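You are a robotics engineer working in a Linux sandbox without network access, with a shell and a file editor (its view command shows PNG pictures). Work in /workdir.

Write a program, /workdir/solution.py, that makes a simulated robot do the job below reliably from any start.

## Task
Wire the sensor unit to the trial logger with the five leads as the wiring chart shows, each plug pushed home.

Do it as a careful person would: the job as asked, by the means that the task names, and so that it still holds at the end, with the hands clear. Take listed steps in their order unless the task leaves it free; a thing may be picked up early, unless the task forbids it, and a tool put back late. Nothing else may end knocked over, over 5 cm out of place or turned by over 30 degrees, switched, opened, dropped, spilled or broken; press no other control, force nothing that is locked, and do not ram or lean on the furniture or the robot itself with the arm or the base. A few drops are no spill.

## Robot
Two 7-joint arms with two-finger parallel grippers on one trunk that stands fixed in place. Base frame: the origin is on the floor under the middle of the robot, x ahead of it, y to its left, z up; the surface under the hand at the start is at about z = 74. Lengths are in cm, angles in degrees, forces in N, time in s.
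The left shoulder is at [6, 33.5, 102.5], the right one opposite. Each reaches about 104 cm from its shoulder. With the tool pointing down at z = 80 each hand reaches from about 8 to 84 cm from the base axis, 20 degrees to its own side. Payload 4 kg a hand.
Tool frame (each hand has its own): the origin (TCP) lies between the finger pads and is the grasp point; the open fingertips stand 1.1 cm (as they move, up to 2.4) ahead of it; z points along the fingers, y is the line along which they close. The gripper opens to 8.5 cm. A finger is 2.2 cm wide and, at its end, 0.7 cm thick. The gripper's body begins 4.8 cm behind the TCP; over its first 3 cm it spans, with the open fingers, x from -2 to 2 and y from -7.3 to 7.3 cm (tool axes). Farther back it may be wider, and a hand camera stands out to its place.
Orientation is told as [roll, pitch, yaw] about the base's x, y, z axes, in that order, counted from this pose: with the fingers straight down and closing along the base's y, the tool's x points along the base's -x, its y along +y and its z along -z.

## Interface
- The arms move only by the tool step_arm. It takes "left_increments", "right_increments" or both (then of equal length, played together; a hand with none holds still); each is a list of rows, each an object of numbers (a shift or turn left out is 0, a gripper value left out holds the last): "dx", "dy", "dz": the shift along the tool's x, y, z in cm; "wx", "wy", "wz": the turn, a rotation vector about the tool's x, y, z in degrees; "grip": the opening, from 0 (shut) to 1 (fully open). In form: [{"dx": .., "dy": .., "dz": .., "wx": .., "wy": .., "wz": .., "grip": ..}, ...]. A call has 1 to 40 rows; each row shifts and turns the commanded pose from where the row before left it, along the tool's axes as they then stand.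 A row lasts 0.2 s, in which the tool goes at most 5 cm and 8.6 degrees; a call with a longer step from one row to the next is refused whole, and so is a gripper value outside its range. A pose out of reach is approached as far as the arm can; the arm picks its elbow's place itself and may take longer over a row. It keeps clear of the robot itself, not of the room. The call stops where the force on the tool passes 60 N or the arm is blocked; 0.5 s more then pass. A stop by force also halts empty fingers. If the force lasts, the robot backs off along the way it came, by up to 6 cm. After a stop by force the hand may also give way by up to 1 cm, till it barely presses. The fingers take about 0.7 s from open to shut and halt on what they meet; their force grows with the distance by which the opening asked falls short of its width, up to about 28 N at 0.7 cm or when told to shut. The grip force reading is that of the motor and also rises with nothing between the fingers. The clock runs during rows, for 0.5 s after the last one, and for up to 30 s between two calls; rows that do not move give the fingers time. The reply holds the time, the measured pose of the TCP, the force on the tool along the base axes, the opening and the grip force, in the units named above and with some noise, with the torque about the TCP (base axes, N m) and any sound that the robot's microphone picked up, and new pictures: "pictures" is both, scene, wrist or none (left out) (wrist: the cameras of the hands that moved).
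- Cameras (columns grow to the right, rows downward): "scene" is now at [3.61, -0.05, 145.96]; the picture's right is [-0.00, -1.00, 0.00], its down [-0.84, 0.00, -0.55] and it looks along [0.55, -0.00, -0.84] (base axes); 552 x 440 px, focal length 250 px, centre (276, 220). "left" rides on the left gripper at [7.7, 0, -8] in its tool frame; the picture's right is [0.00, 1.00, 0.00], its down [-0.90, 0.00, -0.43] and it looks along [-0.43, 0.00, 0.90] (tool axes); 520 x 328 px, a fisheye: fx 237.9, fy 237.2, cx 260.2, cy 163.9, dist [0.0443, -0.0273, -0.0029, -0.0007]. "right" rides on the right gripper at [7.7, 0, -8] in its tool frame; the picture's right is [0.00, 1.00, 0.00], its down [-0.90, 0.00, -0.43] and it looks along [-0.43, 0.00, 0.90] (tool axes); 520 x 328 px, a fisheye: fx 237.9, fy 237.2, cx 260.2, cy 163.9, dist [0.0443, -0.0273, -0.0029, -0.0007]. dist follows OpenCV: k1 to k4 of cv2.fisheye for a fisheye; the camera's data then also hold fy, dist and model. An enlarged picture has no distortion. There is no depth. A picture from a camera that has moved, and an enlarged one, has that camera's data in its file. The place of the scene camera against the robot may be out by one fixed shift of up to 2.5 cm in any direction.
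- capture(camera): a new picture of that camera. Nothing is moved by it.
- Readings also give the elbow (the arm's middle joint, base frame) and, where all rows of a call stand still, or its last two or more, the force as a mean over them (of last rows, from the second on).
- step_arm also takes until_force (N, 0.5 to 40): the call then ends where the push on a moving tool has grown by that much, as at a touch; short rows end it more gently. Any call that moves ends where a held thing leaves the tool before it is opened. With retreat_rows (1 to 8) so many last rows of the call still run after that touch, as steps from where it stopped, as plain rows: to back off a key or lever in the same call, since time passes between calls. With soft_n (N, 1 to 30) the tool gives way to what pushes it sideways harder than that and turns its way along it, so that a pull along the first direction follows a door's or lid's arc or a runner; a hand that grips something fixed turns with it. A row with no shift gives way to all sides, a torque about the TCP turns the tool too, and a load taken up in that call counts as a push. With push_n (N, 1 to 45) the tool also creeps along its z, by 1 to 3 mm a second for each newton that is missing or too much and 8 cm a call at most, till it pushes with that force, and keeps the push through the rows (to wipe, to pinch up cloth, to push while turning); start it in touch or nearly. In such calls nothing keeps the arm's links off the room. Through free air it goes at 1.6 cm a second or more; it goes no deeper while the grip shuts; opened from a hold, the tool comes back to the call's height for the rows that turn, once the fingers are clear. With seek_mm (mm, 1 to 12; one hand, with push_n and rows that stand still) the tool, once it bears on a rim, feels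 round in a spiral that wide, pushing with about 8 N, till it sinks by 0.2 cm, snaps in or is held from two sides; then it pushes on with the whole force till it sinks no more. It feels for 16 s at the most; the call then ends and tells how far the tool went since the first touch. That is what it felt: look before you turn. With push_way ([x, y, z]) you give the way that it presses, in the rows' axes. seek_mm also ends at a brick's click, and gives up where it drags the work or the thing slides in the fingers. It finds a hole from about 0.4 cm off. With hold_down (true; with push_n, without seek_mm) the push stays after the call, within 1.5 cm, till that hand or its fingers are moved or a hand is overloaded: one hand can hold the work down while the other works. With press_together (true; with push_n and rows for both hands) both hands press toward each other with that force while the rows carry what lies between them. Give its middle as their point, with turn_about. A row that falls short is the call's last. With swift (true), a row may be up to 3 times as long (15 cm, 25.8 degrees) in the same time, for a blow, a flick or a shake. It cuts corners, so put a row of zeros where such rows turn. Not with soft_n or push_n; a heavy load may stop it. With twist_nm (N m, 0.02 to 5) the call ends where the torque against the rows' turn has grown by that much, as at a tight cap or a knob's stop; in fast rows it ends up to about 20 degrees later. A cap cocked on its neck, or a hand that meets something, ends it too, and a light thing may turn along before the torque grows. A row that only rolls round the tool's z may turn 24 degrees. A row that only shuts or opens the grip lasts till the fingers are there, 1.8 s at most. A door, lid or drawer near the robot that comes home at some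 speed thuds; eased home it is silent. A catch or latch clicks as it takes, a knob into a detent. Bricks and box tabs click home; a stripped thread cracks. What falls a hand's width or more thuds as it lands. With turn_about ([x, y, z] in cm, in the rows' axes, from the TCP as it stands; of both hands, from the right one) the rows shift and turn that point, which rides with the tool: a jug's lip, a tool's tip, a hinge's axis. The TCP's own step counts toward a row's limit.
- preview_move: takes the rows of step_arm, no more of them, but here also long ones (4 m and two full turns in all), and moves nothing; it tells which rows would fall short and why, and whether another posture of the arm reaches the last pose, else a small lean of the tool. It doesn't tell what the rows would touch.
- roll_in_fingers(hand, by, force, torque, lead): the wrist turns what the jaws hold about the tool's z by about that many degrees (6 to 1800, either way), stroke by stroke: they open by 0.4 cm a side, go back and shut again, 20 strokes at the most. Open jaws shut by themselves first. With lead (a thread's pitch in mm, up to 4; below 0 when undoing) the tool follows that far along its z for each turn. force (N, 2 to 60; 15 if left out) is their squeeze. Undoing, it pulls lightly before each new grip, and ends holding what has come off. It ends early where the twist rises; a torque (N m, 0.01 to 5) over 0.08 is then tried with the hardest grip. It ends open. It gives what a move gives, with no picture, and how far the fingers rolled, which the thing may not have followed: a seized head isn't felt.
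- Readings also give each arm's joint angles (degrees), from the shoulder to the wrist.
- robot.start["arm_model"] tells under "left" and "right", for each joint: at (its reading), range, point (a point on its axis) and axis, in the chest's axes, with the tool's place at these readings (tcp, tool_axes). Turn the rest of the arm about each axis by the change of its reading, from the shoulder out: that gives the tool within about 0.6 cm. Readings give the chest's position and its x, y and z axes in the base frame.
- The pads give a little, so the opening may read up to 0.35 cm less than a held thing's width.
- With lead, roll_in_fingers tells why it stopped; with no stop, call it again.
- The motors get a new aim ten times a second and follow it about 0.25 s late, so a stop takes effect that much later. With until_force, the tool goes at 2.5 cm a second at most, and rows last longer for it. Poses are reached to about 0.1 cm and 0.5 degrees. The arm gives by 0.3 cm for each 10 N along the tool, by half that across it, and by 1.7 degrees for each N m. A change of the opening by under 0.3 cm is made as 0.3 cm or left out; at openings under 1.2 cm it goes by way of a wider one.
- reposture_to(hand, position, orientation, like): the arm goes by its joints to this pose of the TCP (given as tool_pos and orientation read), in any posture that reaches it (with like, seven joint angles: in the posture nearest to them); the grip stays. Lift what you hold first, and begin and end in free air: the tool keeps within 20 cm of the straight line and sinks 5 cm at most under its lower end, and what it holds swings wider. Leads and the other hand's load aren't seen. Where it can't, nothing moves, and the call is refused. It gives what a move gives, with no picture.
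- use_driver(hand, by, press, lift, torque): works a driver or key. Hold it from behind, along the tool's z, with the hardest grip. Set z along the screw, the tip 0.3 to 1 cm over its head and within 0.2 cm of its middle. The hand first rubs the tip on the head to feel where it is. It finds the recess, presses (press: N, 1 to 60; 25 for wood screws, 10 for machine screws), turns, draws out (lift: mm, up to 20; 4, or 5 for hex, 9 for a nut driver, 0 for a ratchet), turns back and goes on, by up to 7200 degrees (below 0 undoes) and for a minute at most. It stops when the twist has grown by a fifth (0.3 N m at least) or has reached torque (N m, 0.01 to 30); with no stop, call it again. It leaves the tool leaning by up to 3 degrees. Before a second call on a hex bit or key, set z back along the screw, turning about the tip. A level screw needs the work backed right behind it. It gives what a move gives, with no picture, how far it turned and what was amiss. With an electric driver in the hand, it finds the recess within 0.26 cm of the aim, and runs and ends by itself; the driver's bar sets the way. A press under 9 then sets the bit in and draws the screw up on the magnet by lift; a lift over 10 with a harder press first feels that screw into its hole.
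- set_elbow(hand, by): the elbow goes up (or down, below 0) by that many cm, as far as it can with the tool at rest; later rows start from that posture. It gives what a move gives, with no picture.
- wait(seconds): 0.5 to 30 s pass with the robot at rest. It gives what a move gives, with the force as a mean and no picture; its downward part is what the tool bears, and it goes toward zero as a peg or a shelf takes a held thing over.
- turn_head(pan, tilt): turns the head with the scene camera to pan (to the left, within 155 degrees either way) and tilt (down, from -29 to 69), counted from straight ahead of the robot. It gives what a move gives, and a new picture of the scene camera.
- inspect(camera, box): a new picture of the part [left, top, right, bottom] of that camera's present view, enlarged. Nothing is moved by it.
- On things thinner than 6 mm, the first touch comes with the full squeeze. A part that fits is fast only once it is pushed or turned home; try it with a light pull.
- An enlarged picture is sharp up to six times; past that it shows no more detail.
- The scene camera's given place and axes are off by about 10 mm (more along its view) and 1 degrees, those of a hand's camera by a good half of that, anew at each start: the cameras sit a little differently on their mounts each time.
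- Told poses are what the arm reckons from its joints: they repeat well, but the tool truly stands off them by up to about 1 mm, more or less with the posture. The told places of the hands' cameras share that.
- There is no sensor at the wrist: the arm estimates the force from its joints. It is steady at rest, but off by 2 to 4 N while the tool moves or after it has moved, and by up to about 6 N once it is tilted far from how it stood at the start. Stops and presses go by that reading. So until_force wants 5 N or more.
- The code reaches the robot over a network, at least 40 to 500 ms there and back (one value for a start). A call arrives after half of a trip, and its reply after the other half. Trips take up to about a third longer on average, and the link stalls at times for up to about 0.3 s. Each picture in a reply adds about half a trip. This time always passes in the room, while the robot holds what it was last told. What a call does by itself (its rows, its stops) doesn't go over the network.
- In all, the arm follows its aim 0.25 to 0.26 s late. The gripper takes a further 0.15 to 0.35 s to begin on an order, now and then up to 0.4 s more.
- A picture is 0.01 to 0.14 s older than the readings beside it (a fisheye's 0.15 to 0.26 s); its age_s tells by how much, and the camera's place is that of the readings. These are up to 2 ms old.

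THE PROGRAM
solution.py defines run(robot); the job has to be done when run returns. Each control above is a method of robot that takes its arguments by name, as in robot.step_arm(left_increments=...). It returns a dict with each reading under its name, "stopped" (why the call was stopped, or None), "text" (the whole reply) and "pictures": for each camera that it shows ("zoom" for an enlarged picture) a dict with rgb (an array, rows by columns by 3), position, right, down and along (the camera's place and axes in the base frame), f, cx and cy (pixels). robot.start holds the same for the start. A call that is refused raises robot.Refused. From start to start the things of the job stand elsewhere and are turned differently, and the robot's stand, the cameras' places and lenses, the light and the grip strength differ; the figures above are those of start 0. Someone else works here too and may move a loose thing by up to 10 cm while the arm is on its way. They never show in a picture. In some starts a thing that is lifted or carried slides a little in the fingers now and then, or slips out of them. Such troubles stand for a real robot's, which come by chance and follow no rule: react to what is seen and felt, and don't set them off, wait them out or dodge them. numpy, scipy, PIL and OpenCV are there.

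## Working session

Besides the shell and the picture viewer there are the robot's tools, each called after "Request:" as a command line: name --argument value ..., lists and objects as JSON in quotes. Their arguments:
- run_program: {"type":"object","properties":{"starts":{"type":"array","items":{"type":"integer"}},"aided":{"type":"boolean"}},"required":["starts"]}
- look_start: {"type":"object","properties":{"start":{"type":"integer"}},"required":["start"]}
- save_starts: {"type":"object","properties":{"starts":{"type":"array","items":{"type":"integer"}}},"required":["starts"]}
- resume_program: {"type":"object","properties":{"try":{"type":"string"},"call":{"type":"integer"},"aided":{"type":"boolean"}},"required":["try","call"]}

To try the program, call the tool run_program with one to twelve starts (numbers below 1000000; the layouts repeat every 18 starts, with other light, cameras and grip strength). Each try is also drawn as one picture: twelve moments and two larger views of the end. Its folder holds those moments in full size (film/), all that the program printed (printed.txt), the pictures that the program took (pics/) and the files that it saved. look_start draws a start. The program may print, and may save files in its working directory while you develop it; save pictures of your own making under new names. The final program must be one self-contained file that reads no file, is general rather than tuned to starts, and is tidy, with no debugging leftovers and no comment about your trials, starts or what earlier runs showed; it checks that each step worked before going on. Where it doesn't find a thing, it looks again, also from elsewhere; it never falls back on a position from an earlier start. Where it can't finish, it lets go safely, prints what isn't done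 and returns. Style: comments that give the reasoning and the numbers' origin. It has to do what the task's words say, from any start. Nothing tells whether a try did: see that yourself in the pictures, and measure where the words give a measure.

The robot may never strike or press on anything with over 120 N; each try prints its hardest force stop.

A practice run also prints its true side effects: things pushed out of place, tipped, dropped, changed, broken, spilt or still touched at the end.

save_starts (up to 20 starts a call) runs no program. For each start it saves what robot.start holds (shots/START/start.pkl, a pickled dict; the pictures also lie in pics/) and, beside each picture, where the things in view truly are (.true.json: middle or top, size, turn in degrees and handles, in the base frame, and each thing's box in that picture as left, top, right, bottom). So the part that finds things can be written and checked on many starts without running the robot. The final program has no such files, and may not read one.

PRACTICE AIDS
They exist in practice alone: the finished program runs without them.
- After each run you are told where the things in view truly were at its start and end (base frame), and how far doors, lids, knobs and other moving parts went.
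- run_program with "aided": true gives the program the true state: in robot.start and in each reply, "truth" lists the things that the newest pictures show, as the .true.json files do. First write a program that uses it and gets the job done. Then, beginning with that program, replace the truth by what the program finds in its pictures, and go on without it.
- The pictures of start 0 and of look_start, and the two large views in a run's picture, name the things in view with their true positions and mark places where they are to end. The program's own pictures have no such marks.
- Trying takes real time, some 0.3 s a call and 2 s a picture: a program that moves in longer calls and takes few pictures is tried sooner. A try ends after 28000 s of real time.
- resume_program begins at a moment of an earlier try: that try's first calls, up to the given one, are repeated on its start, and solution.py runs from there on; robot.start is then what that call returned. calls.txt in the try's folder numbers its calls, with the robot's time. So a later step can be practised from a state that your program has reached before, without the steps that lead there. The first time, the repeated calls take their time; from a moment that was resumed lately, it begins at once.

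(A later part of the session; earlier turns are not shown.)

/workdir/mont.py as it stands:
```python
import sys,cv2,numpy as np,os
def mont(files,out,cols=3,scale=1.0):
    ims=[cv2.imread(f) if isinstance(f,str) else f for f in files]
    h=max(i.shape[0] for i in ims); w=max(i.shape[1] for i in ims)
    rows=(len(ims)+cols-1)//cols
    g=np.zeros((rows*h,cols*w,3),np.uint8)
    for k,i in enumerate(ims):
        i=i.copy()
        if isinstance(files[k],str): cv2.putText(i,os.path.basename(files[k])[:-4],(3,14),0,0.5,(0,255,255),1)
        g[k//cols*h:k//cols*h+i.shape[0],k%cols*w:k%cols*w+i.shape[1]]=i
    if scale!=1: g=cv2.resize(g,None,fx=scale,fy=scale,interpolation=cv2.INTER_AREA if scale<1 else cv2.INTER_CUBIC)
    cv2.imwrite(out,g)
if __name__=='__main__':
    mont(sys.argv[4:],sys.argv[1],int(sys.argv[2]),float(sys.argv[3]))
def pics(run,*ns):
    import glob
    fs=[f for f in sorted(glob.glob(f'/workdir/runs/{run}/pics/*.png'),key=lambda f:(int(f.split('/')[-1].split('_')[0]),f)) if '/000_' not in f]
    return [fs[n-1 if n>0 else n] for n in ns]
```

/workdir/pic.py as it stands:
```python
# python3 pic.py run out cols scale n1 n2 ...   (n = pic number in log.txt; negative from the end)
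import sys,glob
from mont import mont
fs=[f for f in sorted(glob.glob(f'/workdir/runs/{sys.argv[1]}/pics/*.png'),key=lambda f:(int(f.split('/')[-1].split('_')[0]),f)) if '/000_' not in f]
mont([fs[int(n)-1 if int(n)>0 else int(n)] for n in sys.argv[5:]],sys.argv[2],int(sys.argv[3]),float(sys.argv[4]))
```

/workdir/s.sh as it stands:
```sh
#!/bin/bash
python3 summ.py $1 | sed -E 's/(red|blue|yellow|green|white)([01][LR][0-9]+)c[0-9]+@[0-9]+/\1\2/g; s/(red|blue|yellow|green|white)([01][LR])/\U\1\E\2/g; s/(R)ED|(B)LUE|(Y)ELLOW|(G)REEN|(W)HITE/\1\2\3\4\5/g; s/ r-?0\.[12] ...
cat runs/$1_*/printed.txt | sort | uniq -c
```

```bash
cd /workdir && ./s.sh 042 900; grep -h -A45 ">> try_lifting_over" runs/042_*/log.txt | grep -E "try_lifting_over|>> shift|\[S:" | cut -c1-190 | head -90
```

```text
131407 t=1608 Y0R60 sh-y@143 Y1L50 W1R50 sh-w@307 W0R50 R1R50 sh-r@466 R0R50 sh-g@561 G0R50 sh-g@655 G1L50 sh-b@748 sh-b@777 B0R50 sh-b@870 B1L50 nosnap r0.31 RAKE@950 nosnap RAKE@967 nosnap r0.37 RAKE@984 nosnap RAKE@1001 nosnap r0.30 RAKE@1018 nosnap r0.30 r0.37 REVISIT@1070 r0.34 RAKE@1087 nosnap r0.35 RAKE@1105 nosnap r0.40 RAKE@1122 nosnap r0.38 RAKE@1140 nosnap r0.30 RAKE@1157 r0.37 r0.45 REVISIT@1210 r0.37 RAKE@1227 nosnap r0.35 RAKE@1244 nosnap r0.33 RAKE@1261 nosnap r0.34 RAKE@1278 nosnap r0.35 RAKE@1296 nosnap r0.33 rNone REVISIT@1343 r-0.45 r0.38 REVISIT@1395 r0.35 RAKE@1412 nosnap r0.33 RAKE@1430 nosnap r0.34 RAKE@1448 nosnap r0.33 RAKE@1466 nosnap r0.36 RAKE@1484 nosnap r0.37 r0.31 
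143109 t=1073 Y0R60 sh-y@140 Y1L50 W0R60 sh-w@306 W1L50 G0L60 sh-g@464 G1L50 R1R50 sh-r@621 R0R40 sh-b@715 sh-b@744 B1L50 sh-b@837 B0L60 r1.03 REVISIT@932 r0.96 
84600 t=1156 sh-w@76 W0L50 sh-w@173 [take the fingers came down on something@183] sh-w@203 W1L50 Y0L50 sh-y@366 Y1L50 R1R50 R0L40 sh-g@588 G1R50 G0R50 sh-b@746 sh-b@775 B1R50 B0L40 REVISIT@928 
86800 t=1063 Y0L50 sh-y@140 Y1L50 R1R50 sh-r@305 R0L50 W1R50 sh-w@460 W0R40 G0L50 sh-g@616 G1L50 sh-b@708 sh-b@737 B1L50 nosnap RAKE@814 sh-b@847 B0L50 
94498 t=993 Y0L50 sh-y@138 Y1L40 W1R50 sh-w@299 W0R50 R1R50 sh-r@458 R0R50 G0L50 sh-g@614 G1L50 sh-b@707 B1R50 sh-b@796 B0R40 
96679 t=1192 REF@10 W0L50 sh-w@152 W1L50 Y1L60 sh-y@318 Y0R50 R1R60 sh-r@478 R0R50 sh-g@573 G0L50 sh-g@664 G1L50 sh-b@757 B1R50 nosnap r0.37 RAKE@831 sh-b@863 B0R50 r-0.46 REVISIT@955 
      1 Not done: the blue lead is not home in the trial logger.
      1 Setback: the fingers came down on something.
>> try_lifting_over [L(0 yellow {1:<yellow [29.49, -5.2, 74.7] az-150.0 el0.0>} None) 1]
>> shift [<yellow [29.49, -5.2, 74.7] az-150.0 el0.0> <yellow [27.66, 12.45, 74.7] az175.8 el0.0> [85.96 left <yellow [0.0, 0.0, 2.05] az180.0 el0.0> [17,53,-77,98,-126,-75,44]v] [43.6,22.14
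  = try_lifting_over True
>> try_lifting_over [L(0 white {0:<white [31.6, 22.85, 74.7] az145.0 el0.0>} None) 0]
>> shift [<white [31.6, 22.85, 74.7] az145.0 el0.0> <white [39.66, -25.05, 74.7] az-129.3 el0.0> [57.37 right <white [0.0, 0.0, 2.05] az180.0 el0.0> [46,58,-52,58,-138,-81,57]v] [46.74,-2.94
  = try_lifting_over True
>> try_lifting_over [L(0 red {0:<red [32.86, 24.33, 74.7] az160.0 el0.0>} None) 0]
>> shift [<red [32.86, 24.33, 74.7] az160.0 el0.0> <red [41.16, -25.05, 74.7] az-121.9 el0.0> [72.09 right <red [0.0, 0.0, 2.05] az180.0 el0.0> [46,62,-58,52,-131,-86,72]v] [46.41,1.04,108.8
  = try_lifting_over True
>> try_lifting_over [L(0 green {1:<green [43.03, -15.59, 74.7] az-115.0 el0.0>} None) 1]
>> shift [<green [43.03, -15.59, 74.7] az-115.0 el0.0> <green [33.66, 40.95, 74.7] az133.3 el0.0> [93.03 left <green [-1.3, 0.0, 2.05] az180.0 el0.0> [31,57,-52,61,-138,-79,40]v] [44.11,18.1
  = try_lifting_over True
>> try_lifting_over [L(0 blue {1:<blue [41.67, -6.42, 74.7] az-110.0 el0.0>} None) 1]
>> shift [<blue [41.67, -6.42, 74.7] az-110.0 el0.0> <blue [41.16, -4.05, 74.7] az-113.2 el0.0> [29.74 left <blue [0.0, 0.0, 2.05] az180.0 el0.0> [18,52,-60,80,-135,-74,29]v] [43.05,26.08,10
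  = try_lifting_over True
>> try_lifting_over [L(0 yellow {1:<yellow [32.46, 0.38, 74.74] az-160.0 el0.0>} None) 1]
>> shift [<yellow [32.46, 0.38, 74.74] az-160.0 el0.0> <yellow [44.43, 44.81, 74.74] az124.5 el0.0> [40.78 left <yellow [0.0, 0.0, 2.05] az0.0 el0.0> [20,33,-45,103,-152,-56,-97]] [49.58,21.
  = try_lifting_over True
>> try_lifting_over [L(0 white {1:<white [34.35, -5.46, 74.74] az-155.0 el0.0>} None) 1]
>> shift [<white [34.35, -5.46, 74.74] az-155.0 el0.0> <white [44.43, 43.31, 74.74] az118.0 el0.0> [42.01 left <white [0.0, 0.0, 2.05] az0.0 el0.0> [29,38,-40,92,-153,-60,-102]] [49.39,13.34
  = try_lifting_over True
>> try_lifting_over [L(0 green {1:<green [43.06, -9.01, 74.74] az-130.0 el0.0>} None) 1]
>> shift [<green [43.06, -9.01, 74.74] az-130.0 el0.0> <green [42.93, 44.81, 74.74] az122.5 el0.0> [47.07 left <green [0.0, 0.0, 2.05] az0.0 el0.0> [30,47,-37,73,-152,-69,-118]v] [49.43,17.3
  = try_lifting_over True
>> try_lifting_over [L(0 red {0:<red [38.34, 21.72, 74.74] az155.0 el0.0>} None) 0]
>> shift [<red [38.34, 21.72, 74.74] az155.0 el0.0> <red [41.43, -27.19, 74.74] az-125.0 el0.0> [58.43 left <red [0.0, 0.0, 2.05] az180.0 el0.0> [-33,50,-88,117,-126,-72,128]] [49.26,-0.29,1
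  = try_lifting_over True
>> try_lifting_over [L(0 blue {0:<blue [43.51, 34.83, 74.74] az125.0 el0.0>} None) 0]
>> shift [<blue [43.51, 34.83, 74.74] az125.0 el0.0> <blue [41.43, -18.19, 74.74] az-119.8 el0.0> [29.16 left <blue [0.0, 0.0, 2.05] az0.0 el0.0> [-49,41,-73,111,-135,-63,12]] [49.89,3.61,10
  = try_lifting_over True
>> try_lifting_over [L(0 white {1:<white [44.72, -11.6, 74.68] az-140.0 el0.0>} None) 1]
>> shift [<white [44.72, -11.6, 74.68] az-140.0 el0.0> <white [60.98, 38.99, 74.68] az109.2 el0.0> [83.66 left <white [0.0, 0.0, 2.05] az0.0 el0.0> [38,47,-23,66,-163,-70,-100]] [60.41,9.08,
!! try_lifting_over the fingers came down on something
>> shift [<white [44.47, -11.73, 74.68] az-140.0 el0.0> <white [48.98, -10.51, 74.68] az-114.9 el0.0> [19.43 right <white [-1.3, 0.0, 2.05] az0.0 el0.0> [-5,36,-51,102,-148,-58,-19]] None No
   #119 step t281.2 r [48.41,-11.92,77.2] o0.4,65.1 F[1.1,-0.1,1.6] w1.24/25.6 q[-1,53,-46,99,-131,-50,-2] [S:ose now lies on the row's line, as far along as the tool got] | stopped in row 2
>> try_lifting_over [L(0 yellow {1:<yellow [43.63, -4.87, 74.68] az-155.0 el0.0>} None) 1]
>> shift [<yellow [43.63, -4.87, 74.68] az-155.0 el0.0> <yellow [50.48, 40.49, 74.68] az132.2 el0.0> [60.72 left <yellow [0.0, 0.0, 2.05] az0.0 el0.0> [30,41,-27,80,-161,-63,-85]] [60.72,17.
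  = try_lifting_over True
>> try_lifting_over [L(0 red {0:<red [52.1, 20.42, 74.68] az125.0 el0.0>} None) 0]
  = try_lifting_over False
   #300 step t675.6 l [70.3,25.16,84.19] o-48.3,-1.2 F[0.0,-1.0,1.7] w1.4/25.7 q[-18,52,-43,111,-45,-40,-123] [S:ose now lies on the row's line, as far along as the tool got] | stopped in ro
>> try_lifting_over [L(0 green {0:<green [55.55, 18.53, 74.68] az115.0 el0.0>} None) 0]
  = try_lifting_over False
   #384 step t874.9 r [69.76,13.37,84.27] o-39.7,-2.8 F[0.3,2.3,0.9] w1.4/26.1 q[37,64,-26,56,71,55,93] [S:ose now lies on the row's line, as far along as the tool got] | stopped in row 8 (r
>> try_lifting_over [L(0 blue {0:<blue [56.67, 21.23, 74.68] az110.0 el0.0>} None) 0]
  = try_lifting_over False
>> try_lifting_over [L(0 yellow {1:<yellow [44.26, -6.95, 74.7] az-135.0 el0.0>} None) 1]
>> shift [<yellow [44.26, -6.95, 74.7] az-135.0 el0.0> <yellow [47.62, 39.61, 74.7] az142.2 el0.0> [54.08 left <yellow [0.0, 0.0, 2.05] az0.0 el0.0> [30,44,-31,75,-157,-67,-108]] [58.89,22.3
  = try_lifting_over True
>> try_lifting_over [L(0 red {0:<red [51.49, 23.16, 74.7] az130.0 el0.0>} None) 0]
  = try_lifting_over False
>> shift [<red [51.49, 23.16, 74.7] az130.0 el0.0> <red [50.62, 29.11, 74.7] az125.1 el0.0> [13.37 left <red [0.0, 0.0, 2.05] az0.0 el0.0> [-21,42,-55,94,-142,-64,5]] None None]
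>> try_lifting_over [L(0 white {0:<white [45.21, 24.6, 74.7] az140.0 el0.0>} None) 0]
>> shift [<white [45.21, 24.6, 74.7] az140.0 el0.0> <white [49.12, -27.89, 74.7] az-129.5 el0.0> [107.27 right <white [0.0, 0.0, 2.05] az0.0 el0.0> [54,66,-13,23,-169,-91,-98]] [58.95,-2.63,
  = try_lifting_over True
>> try_lifting_over [L(0 green {1:<green [50.48, -10.83, 74.7] az-130.0 el0.0>} None) 1]
>> shift [<green [50.48, -10.83, 74.7] az-130.0 el0.0> <green [49.12, 39.61, 74.7] az134.8 el0.0> [59.84 left <green [0.0, 0.0, 2.05] az0.0 el0.0> [33,53,-28,55,-157,-76,-107]] [59.24,18.33,
  = try_lifting_over True
>> try_lifting_over [L(0 blue {0:<blue [51.71, 35.11, 74.7] az135.0 el0.0>} None) 0]
>> shift [<blue [51.71, 35.11, 74.7] az135.0 el0.0> <blue [47.62, -18.89, 74.7] az-132.9 el0.0> [59.81 left <blue [0.0, 0.0, 2.05] az0.0 el0.0> [-30,36,-42,96,-152,-59,23]] [59.21,5.44,108.8
  = try_lifting_over True
>> try_lifting_over [L(0 yellow {1:<yellow [37.37, -9.52, 74.7] az-150.0 el0.0>} None) 1]
>> shift [<yellow [37.37, -9.52, 74.7] az-150.0 el0.0> <yellow [41.56, 33.42, 74.7] az145.6 el0.0> [48.54 left <yellow [0.0, 0.0, 2.05] az180.0 el0.0> [25,49,-55,81,-139,-71,66]] [54.61,16.9
  = try_lifting_over True
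>> try_lifting_over [L(0 white {0:<white [40.98, 18.4, 74.7] az135.0 el0.0>} None) 0]
>> shift [<white [40.98, 18.4, 74.7] az135.0 el0.0> <white [43.06, -31.08, 74.7] az-135.0 el0.0> [61.41 right <white [0.0, 0.0, 2.05] az0.0 el0.0> [43,54,-33,56,-153,-77,-116]] [54.6,-8.53,1
  = try_lifting_over True
>> try_lifting_over [L(0 red {0:<red [42.19, 17.08, 74.7] az175.0 el0.0>} None) 0]
>> shift [<red [42.19, 17.08, 74.7] az175.0 el0.0> <red [49.06, -31.08, 74.7] az-120.6 el0.0> [55.60 right <red [0.0, 0.0, 2.05] az0.0 el0.0> [43,52,-28,58,-158,-75,-72]] [53.68,-4.62,108.83
  = try_lifting_over True
>> try_lifting_over [L(0 green {1:<green [49.09, -13.74, 74.7] az-115.0 el0.0>} None) 1]
>> shift [<green [49.09, -13.74, 74.7] az-115.0 el0.0> <green [44.56, 33.42, 74.7] az136.3 el0.0> [58.42 left <green [0.0, 0.0, 2.05] az0.0 el0.0> [36,55,-30,52,-155,-78,-125]v] [54.93,13.0,
  = try_lifting_over True
>> try_lifting_over [L(0 blue {0:<blue [51.31, 26.7, 74.7] az95.0 el0.0>} None) 0]
>> shift [<blue [51.31, 26.7, 74.7] az95.0 el0.0> <blue [46.06, -23.58, 74.7] az-127.7 el0.0> [43.32 left <blue [0.0, 0.0, 2.05] az0.0 el0.0> [-26,42,-57,96,-142,-64,43]] [52.74,-0.74,108.86
  = try_lifting_over True
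>> try_lifting_over [L(0 white {1:<white [29.6, -24.68, 74.7] az-145.0 el0.0>} None) 1]
>> shift [<white [29.6, -24.68, 74.7] az-145.0 el0.0> <white [36.11, 26.82, 74.7] az125.4 el0.0> [85.82 left <white [0.0, 0.0, 2.05] az180.0 el0.0> [47,62,-62,55,-128,-86,51]v] [44.04,0.22,1
  = try_lifting_over True
>> try_lifting_over [L(0 yellow {0:<yellow [29.73, 4.88, 74.7] az145.0 el0.0>} None) 0]
>> shift [<yellow [29.73, 4.88, 74.7] az145.0 el0.0> <yellow [39.11, -43.68, 74.7] az-128.5 el0.0> [62.45 right <yellow [0.0, 0.0, 2.05] az0.0 el0.0> [23,41,-57,98,-142,-63,-127]] [46.05,-21
  = try_lifting_over True
>> try_lifting_over [L(0 red {0:<red [35.55, 5.14, 74.7] az150.0 el0.0>} None) 0]
>> shift [<red [35.55, 5.14, 74.7] az150.0 el0.0> <red [40.61, -42.18, 74.7] az-120.1 el0.0> [57.30 right <red [0.0, 0.0, 2.05] az0.0 el0.0> [28,38,-39,91,-153,-61,-105]v] [46.36,-13.26,108.
  = try_lifting_over True
>> try_lifting_over [L(0 green {1:<green [38.84, -19.72, 74.7] az-135.0 el0.0>} None) 1]
>> shift [<green [38.84, -19.72, 74.7] az-135.0 el0.0> <green [37.61, 26.82, 74.7] az128.4 el0.0> [53.89 right <green [0.0, 0.0, 2.05] az0.0 el0.0> [-29,51,-87,115,-126,-73,-35]] [44.52,4.19
  = try_lifting_over True
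>> try_lifting_over [L(0 blue {0:<blue [40.65, 19.87, 74.7] az90.0 el0.0>} None) 0]
>> shift [<blue [40.65, 19.87, 74.7] az90.0 el0.0> <blue [39.11, -37.68, 74.7] az-122.9 el0.0> [83.06 right <blue [0.0, 0.0, 2.05] az0.0 el0.0> [46,54,-29,53,-156,-78,-159]v] [46.5,-9.28,108
```

```bash
cd /workdir && sed -n '885,1020p' runs/042_start131407/log.txt | grep -E "pic[0-9]|>>|measure_rise" | cut -c1-150 | head -50
```

```text
>> rest [left]
>> look []
   #498 inspect scene pic120
   #499 inspect scene pic121
   #500 inspect scene pic122
>> plug_in [<blue [38.92, -5.42, 74.7] az-100.0 el0.0> 1 [112.04 left <blue [-0.16, 0.0, 2.62] az0.0 el50.0> [-21,57,-66,114,6,19,72]v [3,42,-66,99,63
>> take [left [-21,57,-66,114,6,19,72]v <blue [-0.16, 0.0, 2.62] az0.0 el50.0> <blue [38.92, -5.42, 74.7] az-100.0 el0.0>]
   #506 capture left pic123
   #513 inspect left pic124
>> enter_socket [left <blue [-0.16, -0.02, 2.44] az-1.9 el56.9> 1 -175.22]
>> sight_box [left 1]
   #518 capture left pic125
   #521 inspect left pic126
>> push [left 1.72 -175.22]
>> see_home [left blue 1 -175.22 False]
   #530 inspect left pic127
  = measure_rise 0.31
>> rake [left [57.0,5.12,78.79] -175.22 1.20 -1.50]
>> push [left 1.61 -175.22]
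   #543 inspect left pic128
  = measure_rise 0.26
>> rake [left [57.0,5.12,78.79] -175.22 -0.50 2.20]
>> push [left 1.56 -175.22]
   #556 inspect left pic129
  = measure_rise 0.37
>> rake [left [57.0,5.12,78.79] -175.22 1.20 -1.50]
>> push [left 1.67 -175.22]
   #569 inspect left pic130
  = measure_rise 0.28
>> rake [left [57.0,5.12,78.79] -175.22 -0.50 2.20]
>> push [left 1.58 -175.22]
   #582 inspect left pic131
  = measure_rise 0.30
>> rake [left [57.0,5.12,78.79] -175.22 1.20 -1.50]
```

```bash
cd /workdir && python3 pic.py 042_start131407 v/a.png 3 0.95 120 125 126 127 128 129 130 132 -1
```

```text
(no output)
```

View /workdir/v/a.png

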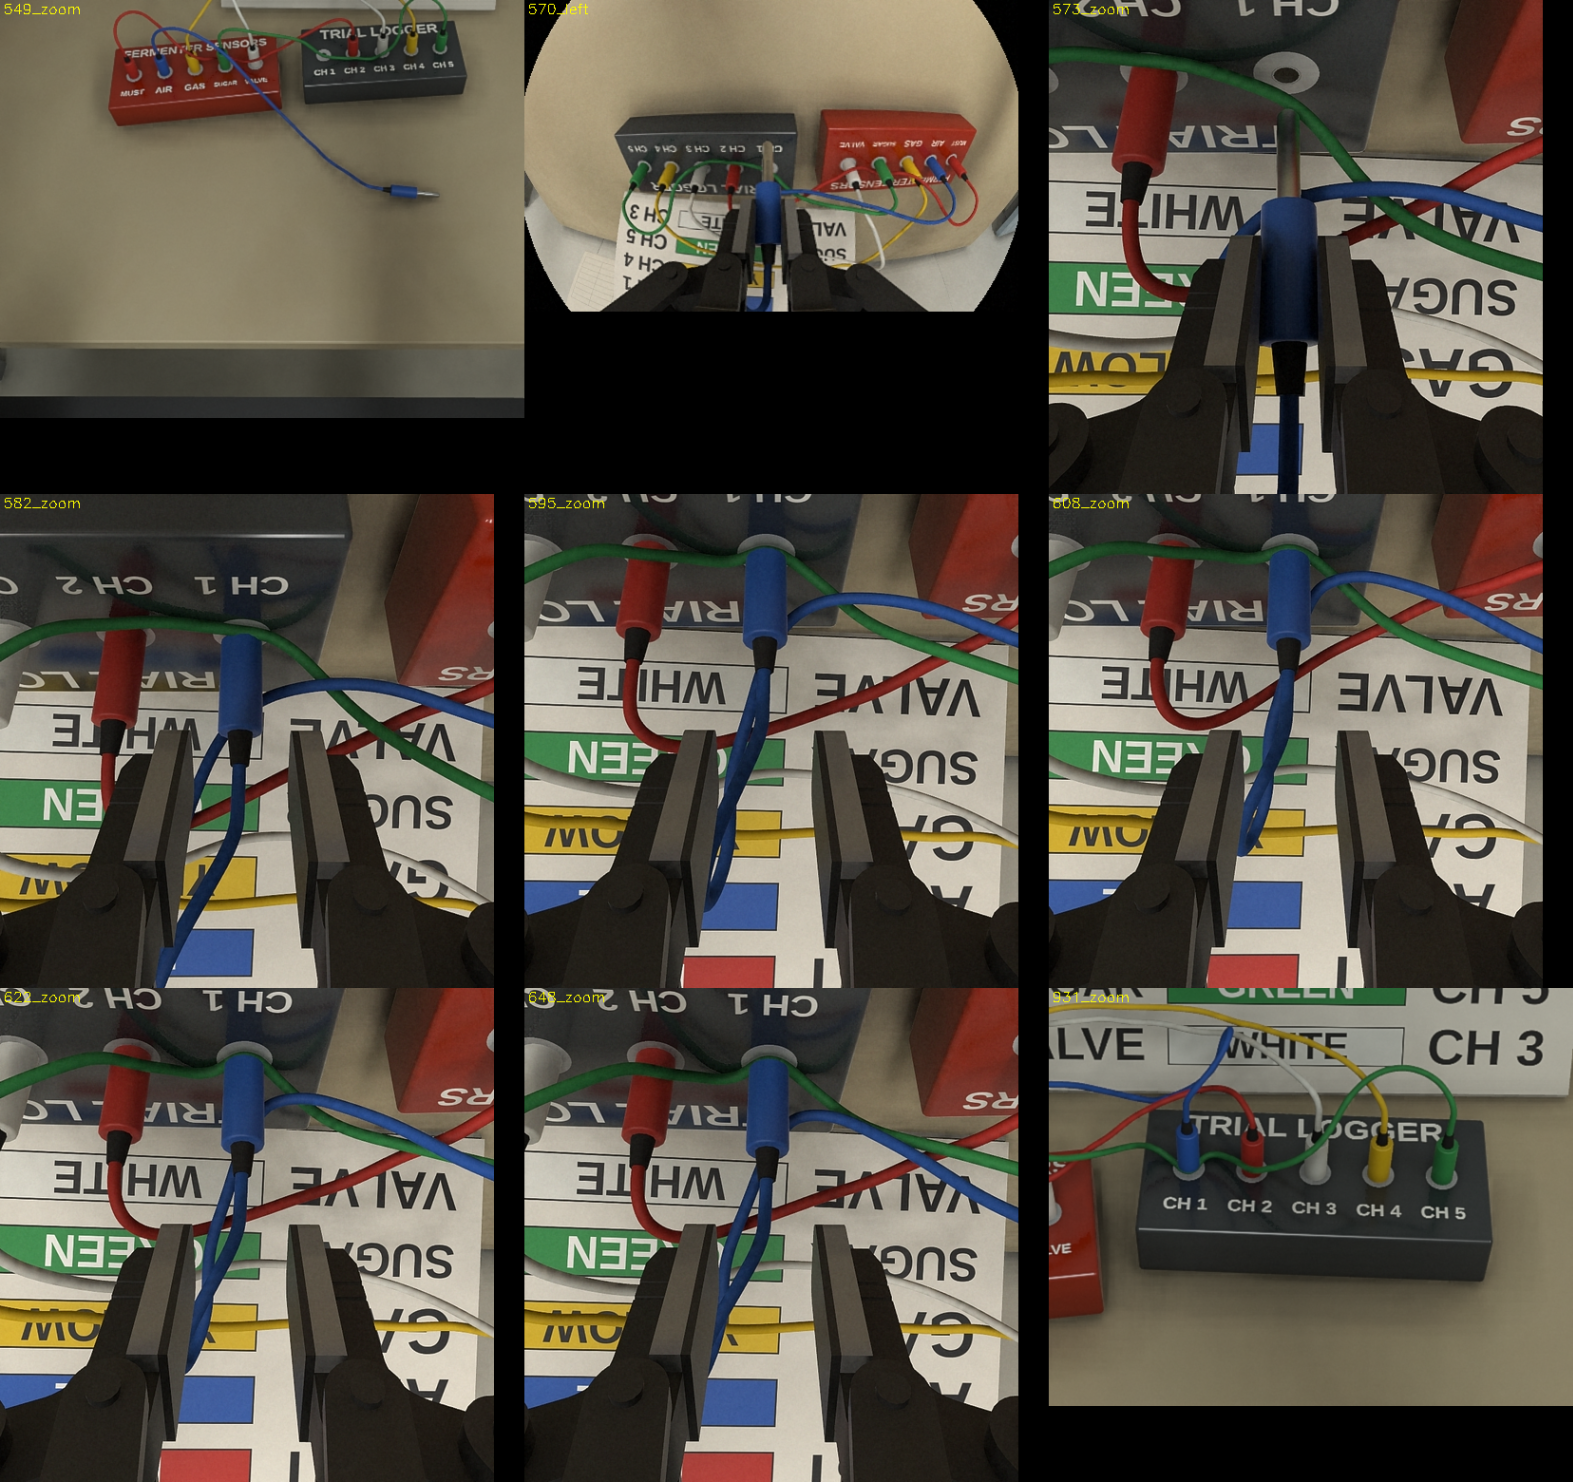

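```bash
cd /workdir && sed -n '936,1018p' runs/042_start131407/log.txt | sed -E 's/ q\[[^]]*\]//; s/\[S:[^]]*\]//' | cut -c1-150 | grep -v "fit_plug"; grep -l RAKE /dev/null; for r in 030 031 032 034 037; do python3 summ.py $r | grep RAKE | sed -E 's/ t=.*( [a-z]+[01][LR][0-9c@]+ nosnap.*)/\1/' | cut -c1-200; done
```

```text
  = refine_box None
   #522 step t1112.8 l [55.52,5.11,85.98] o-33.2,5.2 F[0.8,-1.0,-0.7] w1.41/26.8 
   #523 step t1115.4 l [55.59,4.96,84.06] o-34.0,4.3 F[1.1,-1.9,0.3] w1.37/26.8  | stopped in row 8 (left hand): the force on the tool changed by as m
  = enter_socket 1.28
>> push [left 1.72 -175.22]
   #524 step t1116.6 l [55.71,4.94,82.29] o-35.6,5.2 F[2.7,3.2,27.4] w1.41/27.0 
   #525 step t1117.4 l [55.74,4.95,82.33] o-34.6,4.8 F[4.0,0.7,9.0] w1.37/26.3 
   #526 step t1118.2 l [55.75,4.93,82.36] o-34.0,4.7 F[5.5,-0.1,3.6] w1.37/26.2 
   #527 step t1119.9 l [55.73,4.92,82.31] o-34.1,4.8 F[0.3,-0.7,-1.2] w2.28/0.0 
   #528 step t1121.3 l [52.68,4.76,86.08] o-33.6,4.7 F[0.4,-1.4,-1.3] w2.28/0.1 
  = push False
>> see_home [left blue 1 -175.22 False]
   #530 inspect left pic127
  = measure_rise 0.31
>> rake [left [57.0,5.12,78.79] -175.22 1.20 -1.50]
   #531 step t1123.4 l [55.41,4.91,85.36] o-33.4,4.4 F[0.3,-0.7,-0.6] w2.28/0.0 
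   #532 step t1125.8 l [55.48,5.05,81.64] o-33.6,5.1 F[-0.5,0.0,2.9] w2.24/0.1 
   #533 step t1127.8 l [56.78,4.86,81.6] o-32.7,4.4 F[-3.6,3.8,4.7] w1.75/9.8  | stopped in row 6 (left hand): the force on the tool changed by as muc
   #534 step t1129.3 l [56.89,4.79,85.47] o-32.7,4.4 F[0.4,-2.0,-2.6] w2.17/0.2 
   #535 step t1130.1 l [56.67,5.06,85.17] o-33.5,4.6 F[0.7,-1.9,-1.1] w2.17/0.1 
   #536 step t1131.5 l [56.68,5.04,85.18] o-33.4,4.6 F[0.7,-2.0,-0.9] w0.68/23.2 
>> push [left 1.61 -175.22]
   #537 step t1132.8 l [56.66,4.96,84.75] o-36.1,5.3 F[-3.5,6.5,45.5] w0.76/25.0 
   #538 step t1133.7 l [56.76,5.01,84.77] o-34.2,4.7 F[-2.1,0.9,13.7] w0.76/25.6 
   #539 step t1134.5 l [56.78,5.02,84.78] o-33.6,4.6 F[-2.5,-1.3,5.5] w0.76/25.8 
   #540 step t1136.6 l [56.79,5.01,84.87] o-33.4,4.7 F[0.7,-1.4,-1.2] w2.24/0.0 
   #541 step t1138.0 l [54.09,4.89,88.54] o-33.5,4.6 F[-0.5,-1.0,-0.7] w2.24/0.1 
  = push False
   #543 inspect left pic128
  = measure_rise 0.26
>> rake [left [57.0,5.12,78.79] -175.22 -0.50 2.20]
   #544 step t1140.2 l [57.08,5.02,85.4] o-33.4,4.7 F[0.4,-0.8,-0.6] w2.24/0.1 
   #545 step t1142.9 l [57.17,5.04,82.12] o-33.8,4.8 F[-0.6,-0.4,2.1] w2.24/0.0  | stopped in row 9 (left hand): the force on the tool changed by as m
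   #546 step t1144.7 l [54.77,5.0,81.67] o-33.8,4.8 F[3.9,-0.4,7.2] w2.28/0.9 
   #547 step t1146.2 l [54.47,4.96,85.28] o-33.2,4.9 F[0.3,-0.3,-0.6] w2.24/0.1 
   #548 step t1147.3 l [56.69,5.18,85.01] o-33.7,4.5 F[0.3,-2.0,-0.7] w2.24/0.1 
   #549 step t1148.5 l [56.67,5.09,85.02] o-33.7,4.6 F[0.1,-2.8,-1.1] w0.72/4.6 
>> push [left 1.56 -175.22]
   #550 step t1150.3 l [56.67,5.02,84.7] o-35.9,5.3 F[-3.2,6.0,47.4] w0.76/8.8 
   #551 step t1151.1 l [56.76,5.03,84.75] o-34.1,5.0 F[-1.6,-0.1,15.0] w0.76/9.2 
   #552 step t1151.9 l [56.75,5.01,84.93] o-33.8,4.7 F[-2.5,-1.0,7.2] w0.76/9.6 
   #553 step t1153.7 l [56.73,5.04,84.93] o-33.8,4.6 F[0.9,-1.7,-1.2] w2.2/0.1 
   #554 step t1155.1 l [54.01,4.89,88.54] o-33.4,4.7 F[0.5,-0.6,-0.3] w2.2/0.1 
  = push False
   #556 inspect left pic129
  = measure_rise 0.37
>> rake [left [57.0,5.12,78.79] -175.22 1.20 -1.50]
   #557 step t1157.4 l [55.44,4.97,85.4] o-33.3,5.0 F[-0.5,-0.6,-1.1] w2.2/0.1 
   #558 step t1159.8 l [55.43,4.95,81.41] o-33.4,5.0 F[0.2,0.5,-0.1] w2.2/0.0 
   #559 step t1161.6 l [57.62,5.08,81.43] o-33.1,4.4 F[-8.8,0.4,1.3] w2.24/0.1 
   #560 step t1163.0 l [58.01,5.19,85.34] o-33.7,4.6 F[-0.2,-1.3,-2.5] w2.2/0.0 
   #561 step t1163.8 l [56.73,5.15,85.28] o-33.8,4.9 F[0.7,-0.3,-0.5] w2.2/0.1 
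   #562 step t1165.2 l [56.69,5.15,85.25] o-33.7,4.9 F[0.7,-0.9,-0.7] w0.61/0.4 
>> push [left 1.67 -175.22]
   #563 step t1166.9 l [56.58,5.03,84.56] o-35.8,5.4 F[-5.0,5.3,44.0] w0.68/22.1 
   #564 step t1167.8 l [56.62,5.02,84.69] o-34.0,4.5 F[-3.2,0.3,15.2] w0.68/22.6 
   #565 step t1168.6 l [56.64,5.05,84.7] o-33.7,4.5 F[-3.5,-0.1,7.7] w0.68/22.3 
   #566 step t1170.6 l [56.55,5.09,84.71] o-33.6,4.6 F[1.0,-1.8,-0.5] w2.2/0.1 
   #567 step t1172.3 l [54.06,4.94,88.51] o-33.6,4.6 F[0.4,-0.6,-1.1] w2.2/0.0 
  = push False
   #569 inspect left pic130
  = measure_rise 0.28
>> rake [left [57.0,5.12,78.79] -175.22 -0.50 2.20]
   #570 step t1174.6 l [57.17,5.14,85.36] o-33.5,4.6 F[-0.5,-1.7,-1.7] w2.2/0.0 
   #571 step t1177.0 l [57.12,5.12,81.57] o-33.7,4.6 F[-0.3,0.1,2.4] w2.2/0.4 
   #572 step t1178.8 l [54.53,4.89,81.38] o-33.8,5.2 F[2.5,0.3,1.9] w2.2/0.3 
   #573 step t1180.2 l [54.49,4.87,85.19] o-33.4,5.1 F[-1.1,-0.8,-1.8] w2.2/0.1 
   #574 step t1181.3 l [56.56,5.12,85.13] o-33.4,5.1 F[-0.8,-0.9,-0.2] w2.2/0.1 
   #575 step t1182.5 l [56.58,5.1,85.14] o-34.0,4.8 F[-0.5,-1.0,-0.8] w0.61/0.2 
>> push [left 1.58 -175.22]
   #576 step t1184.2 l [56.3,5.01,84.29] o-35.9,5.4 F[-8.8,7.8,42.2] w0.8/9.3 
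   #577 step t1185.0 l [56.37,5.09,84.35] o-34.0,5.0 F[-7.2,2.6,13.9] w0.72/8.3 
   #578 step t1185.8 l [56.4,5.05,84.5] o-33.6,4.9 F[-7.3,2.2,7.4] w0.68/7.6 
   #579 step t1187.4 l [56.46,5.1,84.51] o-33.6,4.9 F[-0.6,0.0,-0.2] w2.24/0.0 
   #580 step t1188.9 l [53.92,4.87,88.35] o-33.6,4.9 F[0.8,-0.7,-1.6] w2.24/0.1 
  = push False
   #582 inspect left pic131
  = measure_rise 0.30
030_start15469 green0R50c107@626 nosnap r0.31 RAKE@676 SHIFT-blue@709 SHIFT-blue@738 blue0R60c141@765 blue1L50c100@829 
030_start16428 blue1R40c107@738 nosnap r0.42 RAKE@785 blue0L50c148@814 r0.21 r0.24 REVISIT@877 r0.24 REVISIT@916 r0.22 
030_start19284 green0L50c65@653 nosnap r0.41 RAKE@700 green1L50c98@729 SHIFT-blue@793 SHIFT-blue@822 blue1R50c72@849 blue0L50c88@909 
031_start25210 blue1R50c66@660 nosnap r0.25 RAKE@708 blue0R50c125@739 
034_start51311 blue1R50c100@717 nosnap r0.35 RAKE@766 blue0R50c132@796 REF@852 rNone REVISIT@871 nosnap r0.17 RAKE@899 nosnap rNone REVISIT@931 nosnap r0.16 r0.20 
```

```bash
cd /workdir && ls && diff -r src keep/src_040 && wc -l src/*.py keep/final_040.py
```

```text
after.py
build.sh
dev.py
e1.py
e2.py
e3.py
e4.py
e5.py
e_steps.py
ed.py
exp_base.py
feas.py
holdstat.py
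hooks.py
iktest.py
keep
kin.py
last.py
lib0.py
log.txt
mkhold.py
mkres.py
mkrise.py
mont.py
pic.py
pics
probes.py
pushes.py
replay.py
res_.py
rises.py
rises2.py
runs
s.sh
seq.py
shots
show.sh
slides.py
solution.py
src
src_old1
src_old2
st1.py
st2.py
start0
summ.py
t_b.py
t_c2.py
t_c3.py
t_c4.py
t_cal.py
t_cal2.py
t_cal3.py
t_chart.py
t_col.py
t_find.py
t_free.py
t_free2.py
t_gap.py
t_hold.py
t_plan.py
t_plan2.py
t_plan3.py
t_plug.py
t_post.py
t_post2.py
t_r.py
t_rev.py
t_ring.py
t_rise.py
t_rise2.py
t_route.py
t_sweep.py
t_tab.py
t_track.py
t_wall.py
v
x_drop.py
x_lift.py
diff -r src/p7_bench.py keep/src_040/p7_bench.py
73,75c73,74
< def way_across(grasp, drop, over=None):
<     """Over other plugs to a new place. The hand turns late, when it is clear of any wall. A way that
<     leads `over` a high point turns evenly instead, so that the cord trails behind the plug."""
---
> def way_across(grasp, drop):
>     """Over other plugs to a new place. The hand turns late, when it is clear of any wall."""
77,78c76
<     midway = np.r_[(grasp + drop)[:3] / 2, grasp[3:]] if over is None else np.r_[over, (grasp + drop)[3:] / 2]
<     return [shifted(pose, 2 * UP) for pose in (grasp, midway, drop)]
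---
>     return [shifted(pose, 2 * UP) for pose in (grasp, np.r_[(grasp + drop)[:3] / 2, grasp[3:]], drop)]
diff -r src/p8_hands.py keep/src_040/p8_hands.py
259c259
<     def plan_shift(self, plug, goal, over=None):
---
>     def plan_shift(self, plug, goal):
272c272
<                 way = way_down(grasp) + way_across(grasp, pose_holding(held, goal), over)
---
>                 way = way_down(grasp) + way_across(grasp, pose_holding(held, goal))
306c306
<     def shift(self, plug, goal, plan, over, under):
---
>     def shift(self, plug, goal, plan, under=None):
313c313
<         arm.move(*way_across(grasp, pose_holding(held, goal), over), stride=1.5, until_force=8)
---
>         arm.move(*way_across(grasp, pose_holding(held, goal)), stride=1.5, until_force=8)
diff -r src/p9_job.py keep/src_040/p9_job.py
58,66c58
<     def handy_places(self, places, which, anchor):
<         """Those of the places from which a plug can well be plugged in; the later ones may be worse."""
<         ways = {}
<         for rank, place in enumerate(places):
<             plan = self.plan_plugging(place, which, anchor, ways, (50.0, 60.0))
<             if plan and plan.cost < HANDY - 35 + 6 * rank:
<                 yield place
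< 
<     def try_shift(self, plug, places, over=None, under=None):
---
>     def try_shift(self, plug, places, under=None):
69c61
<             plan = self.plan_shift(plug, place, over)
---
>             plan = self.plan_shift(plug, place)
71c63
<                 self.shift(plug, place, plan, over, under)
---
>                 self.shift(plug, place, plan, under)
110,123c102,106
<         places = self.clear_places(lead.colour, pivot, *reach, cost_of)
<         return self.try_shift(plug, self.handy_places(places, which, anchor))
< 
<     def try_lifting_over(self, lead, which):
<         """Lifts a begun lead off whatever its cord lies round, and lays it out to the other side. The
<         hand passes over the other cords' arches and in front of the box, with a third of the cord slack."""
<         plug, anchor = lead.plugs[which], self.tether(lead, which)
<         side = np.sign(plug.middle[1] - anchor[1])
< 
<         def cost_of(place):
<             return abs(azimuth_of(place.axis) + 120 * side) / 5 if self.has_room(place, 2) else np.inf
< 
<         places = self.clear_places(lead.colour, anchor, SLACK_REACH - 5, SLACK_REACH + 1, cost_of)
<         return self.try_shift(plug, self.handy_places(places, which, anchor), over=anchor + [-11, 0, 25])
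---
>         ways = {}
>         plans = ((self.plan_plugging(place, which, anchor, ways, (50.0, 60.0)), place)
>                  for place in self.clear_places(lead.colour, pivot, *reach, cost_of))
>         return self.try_shift(plug, (place for rank, (plan, place) in enumerate(plans)
>                                      if plan and plan.cost < HANDY - 35 + 6 * rank))
134c117
<         return self.try_shift(plug, places, under=lead.under)
---
>         return self.try_shift(plug, places, lead.under)
198,199d180
<             if not other:                          # after laying it anew has failed twice
<                 options.append((88, self.try_lifting_over, (which,)))
```

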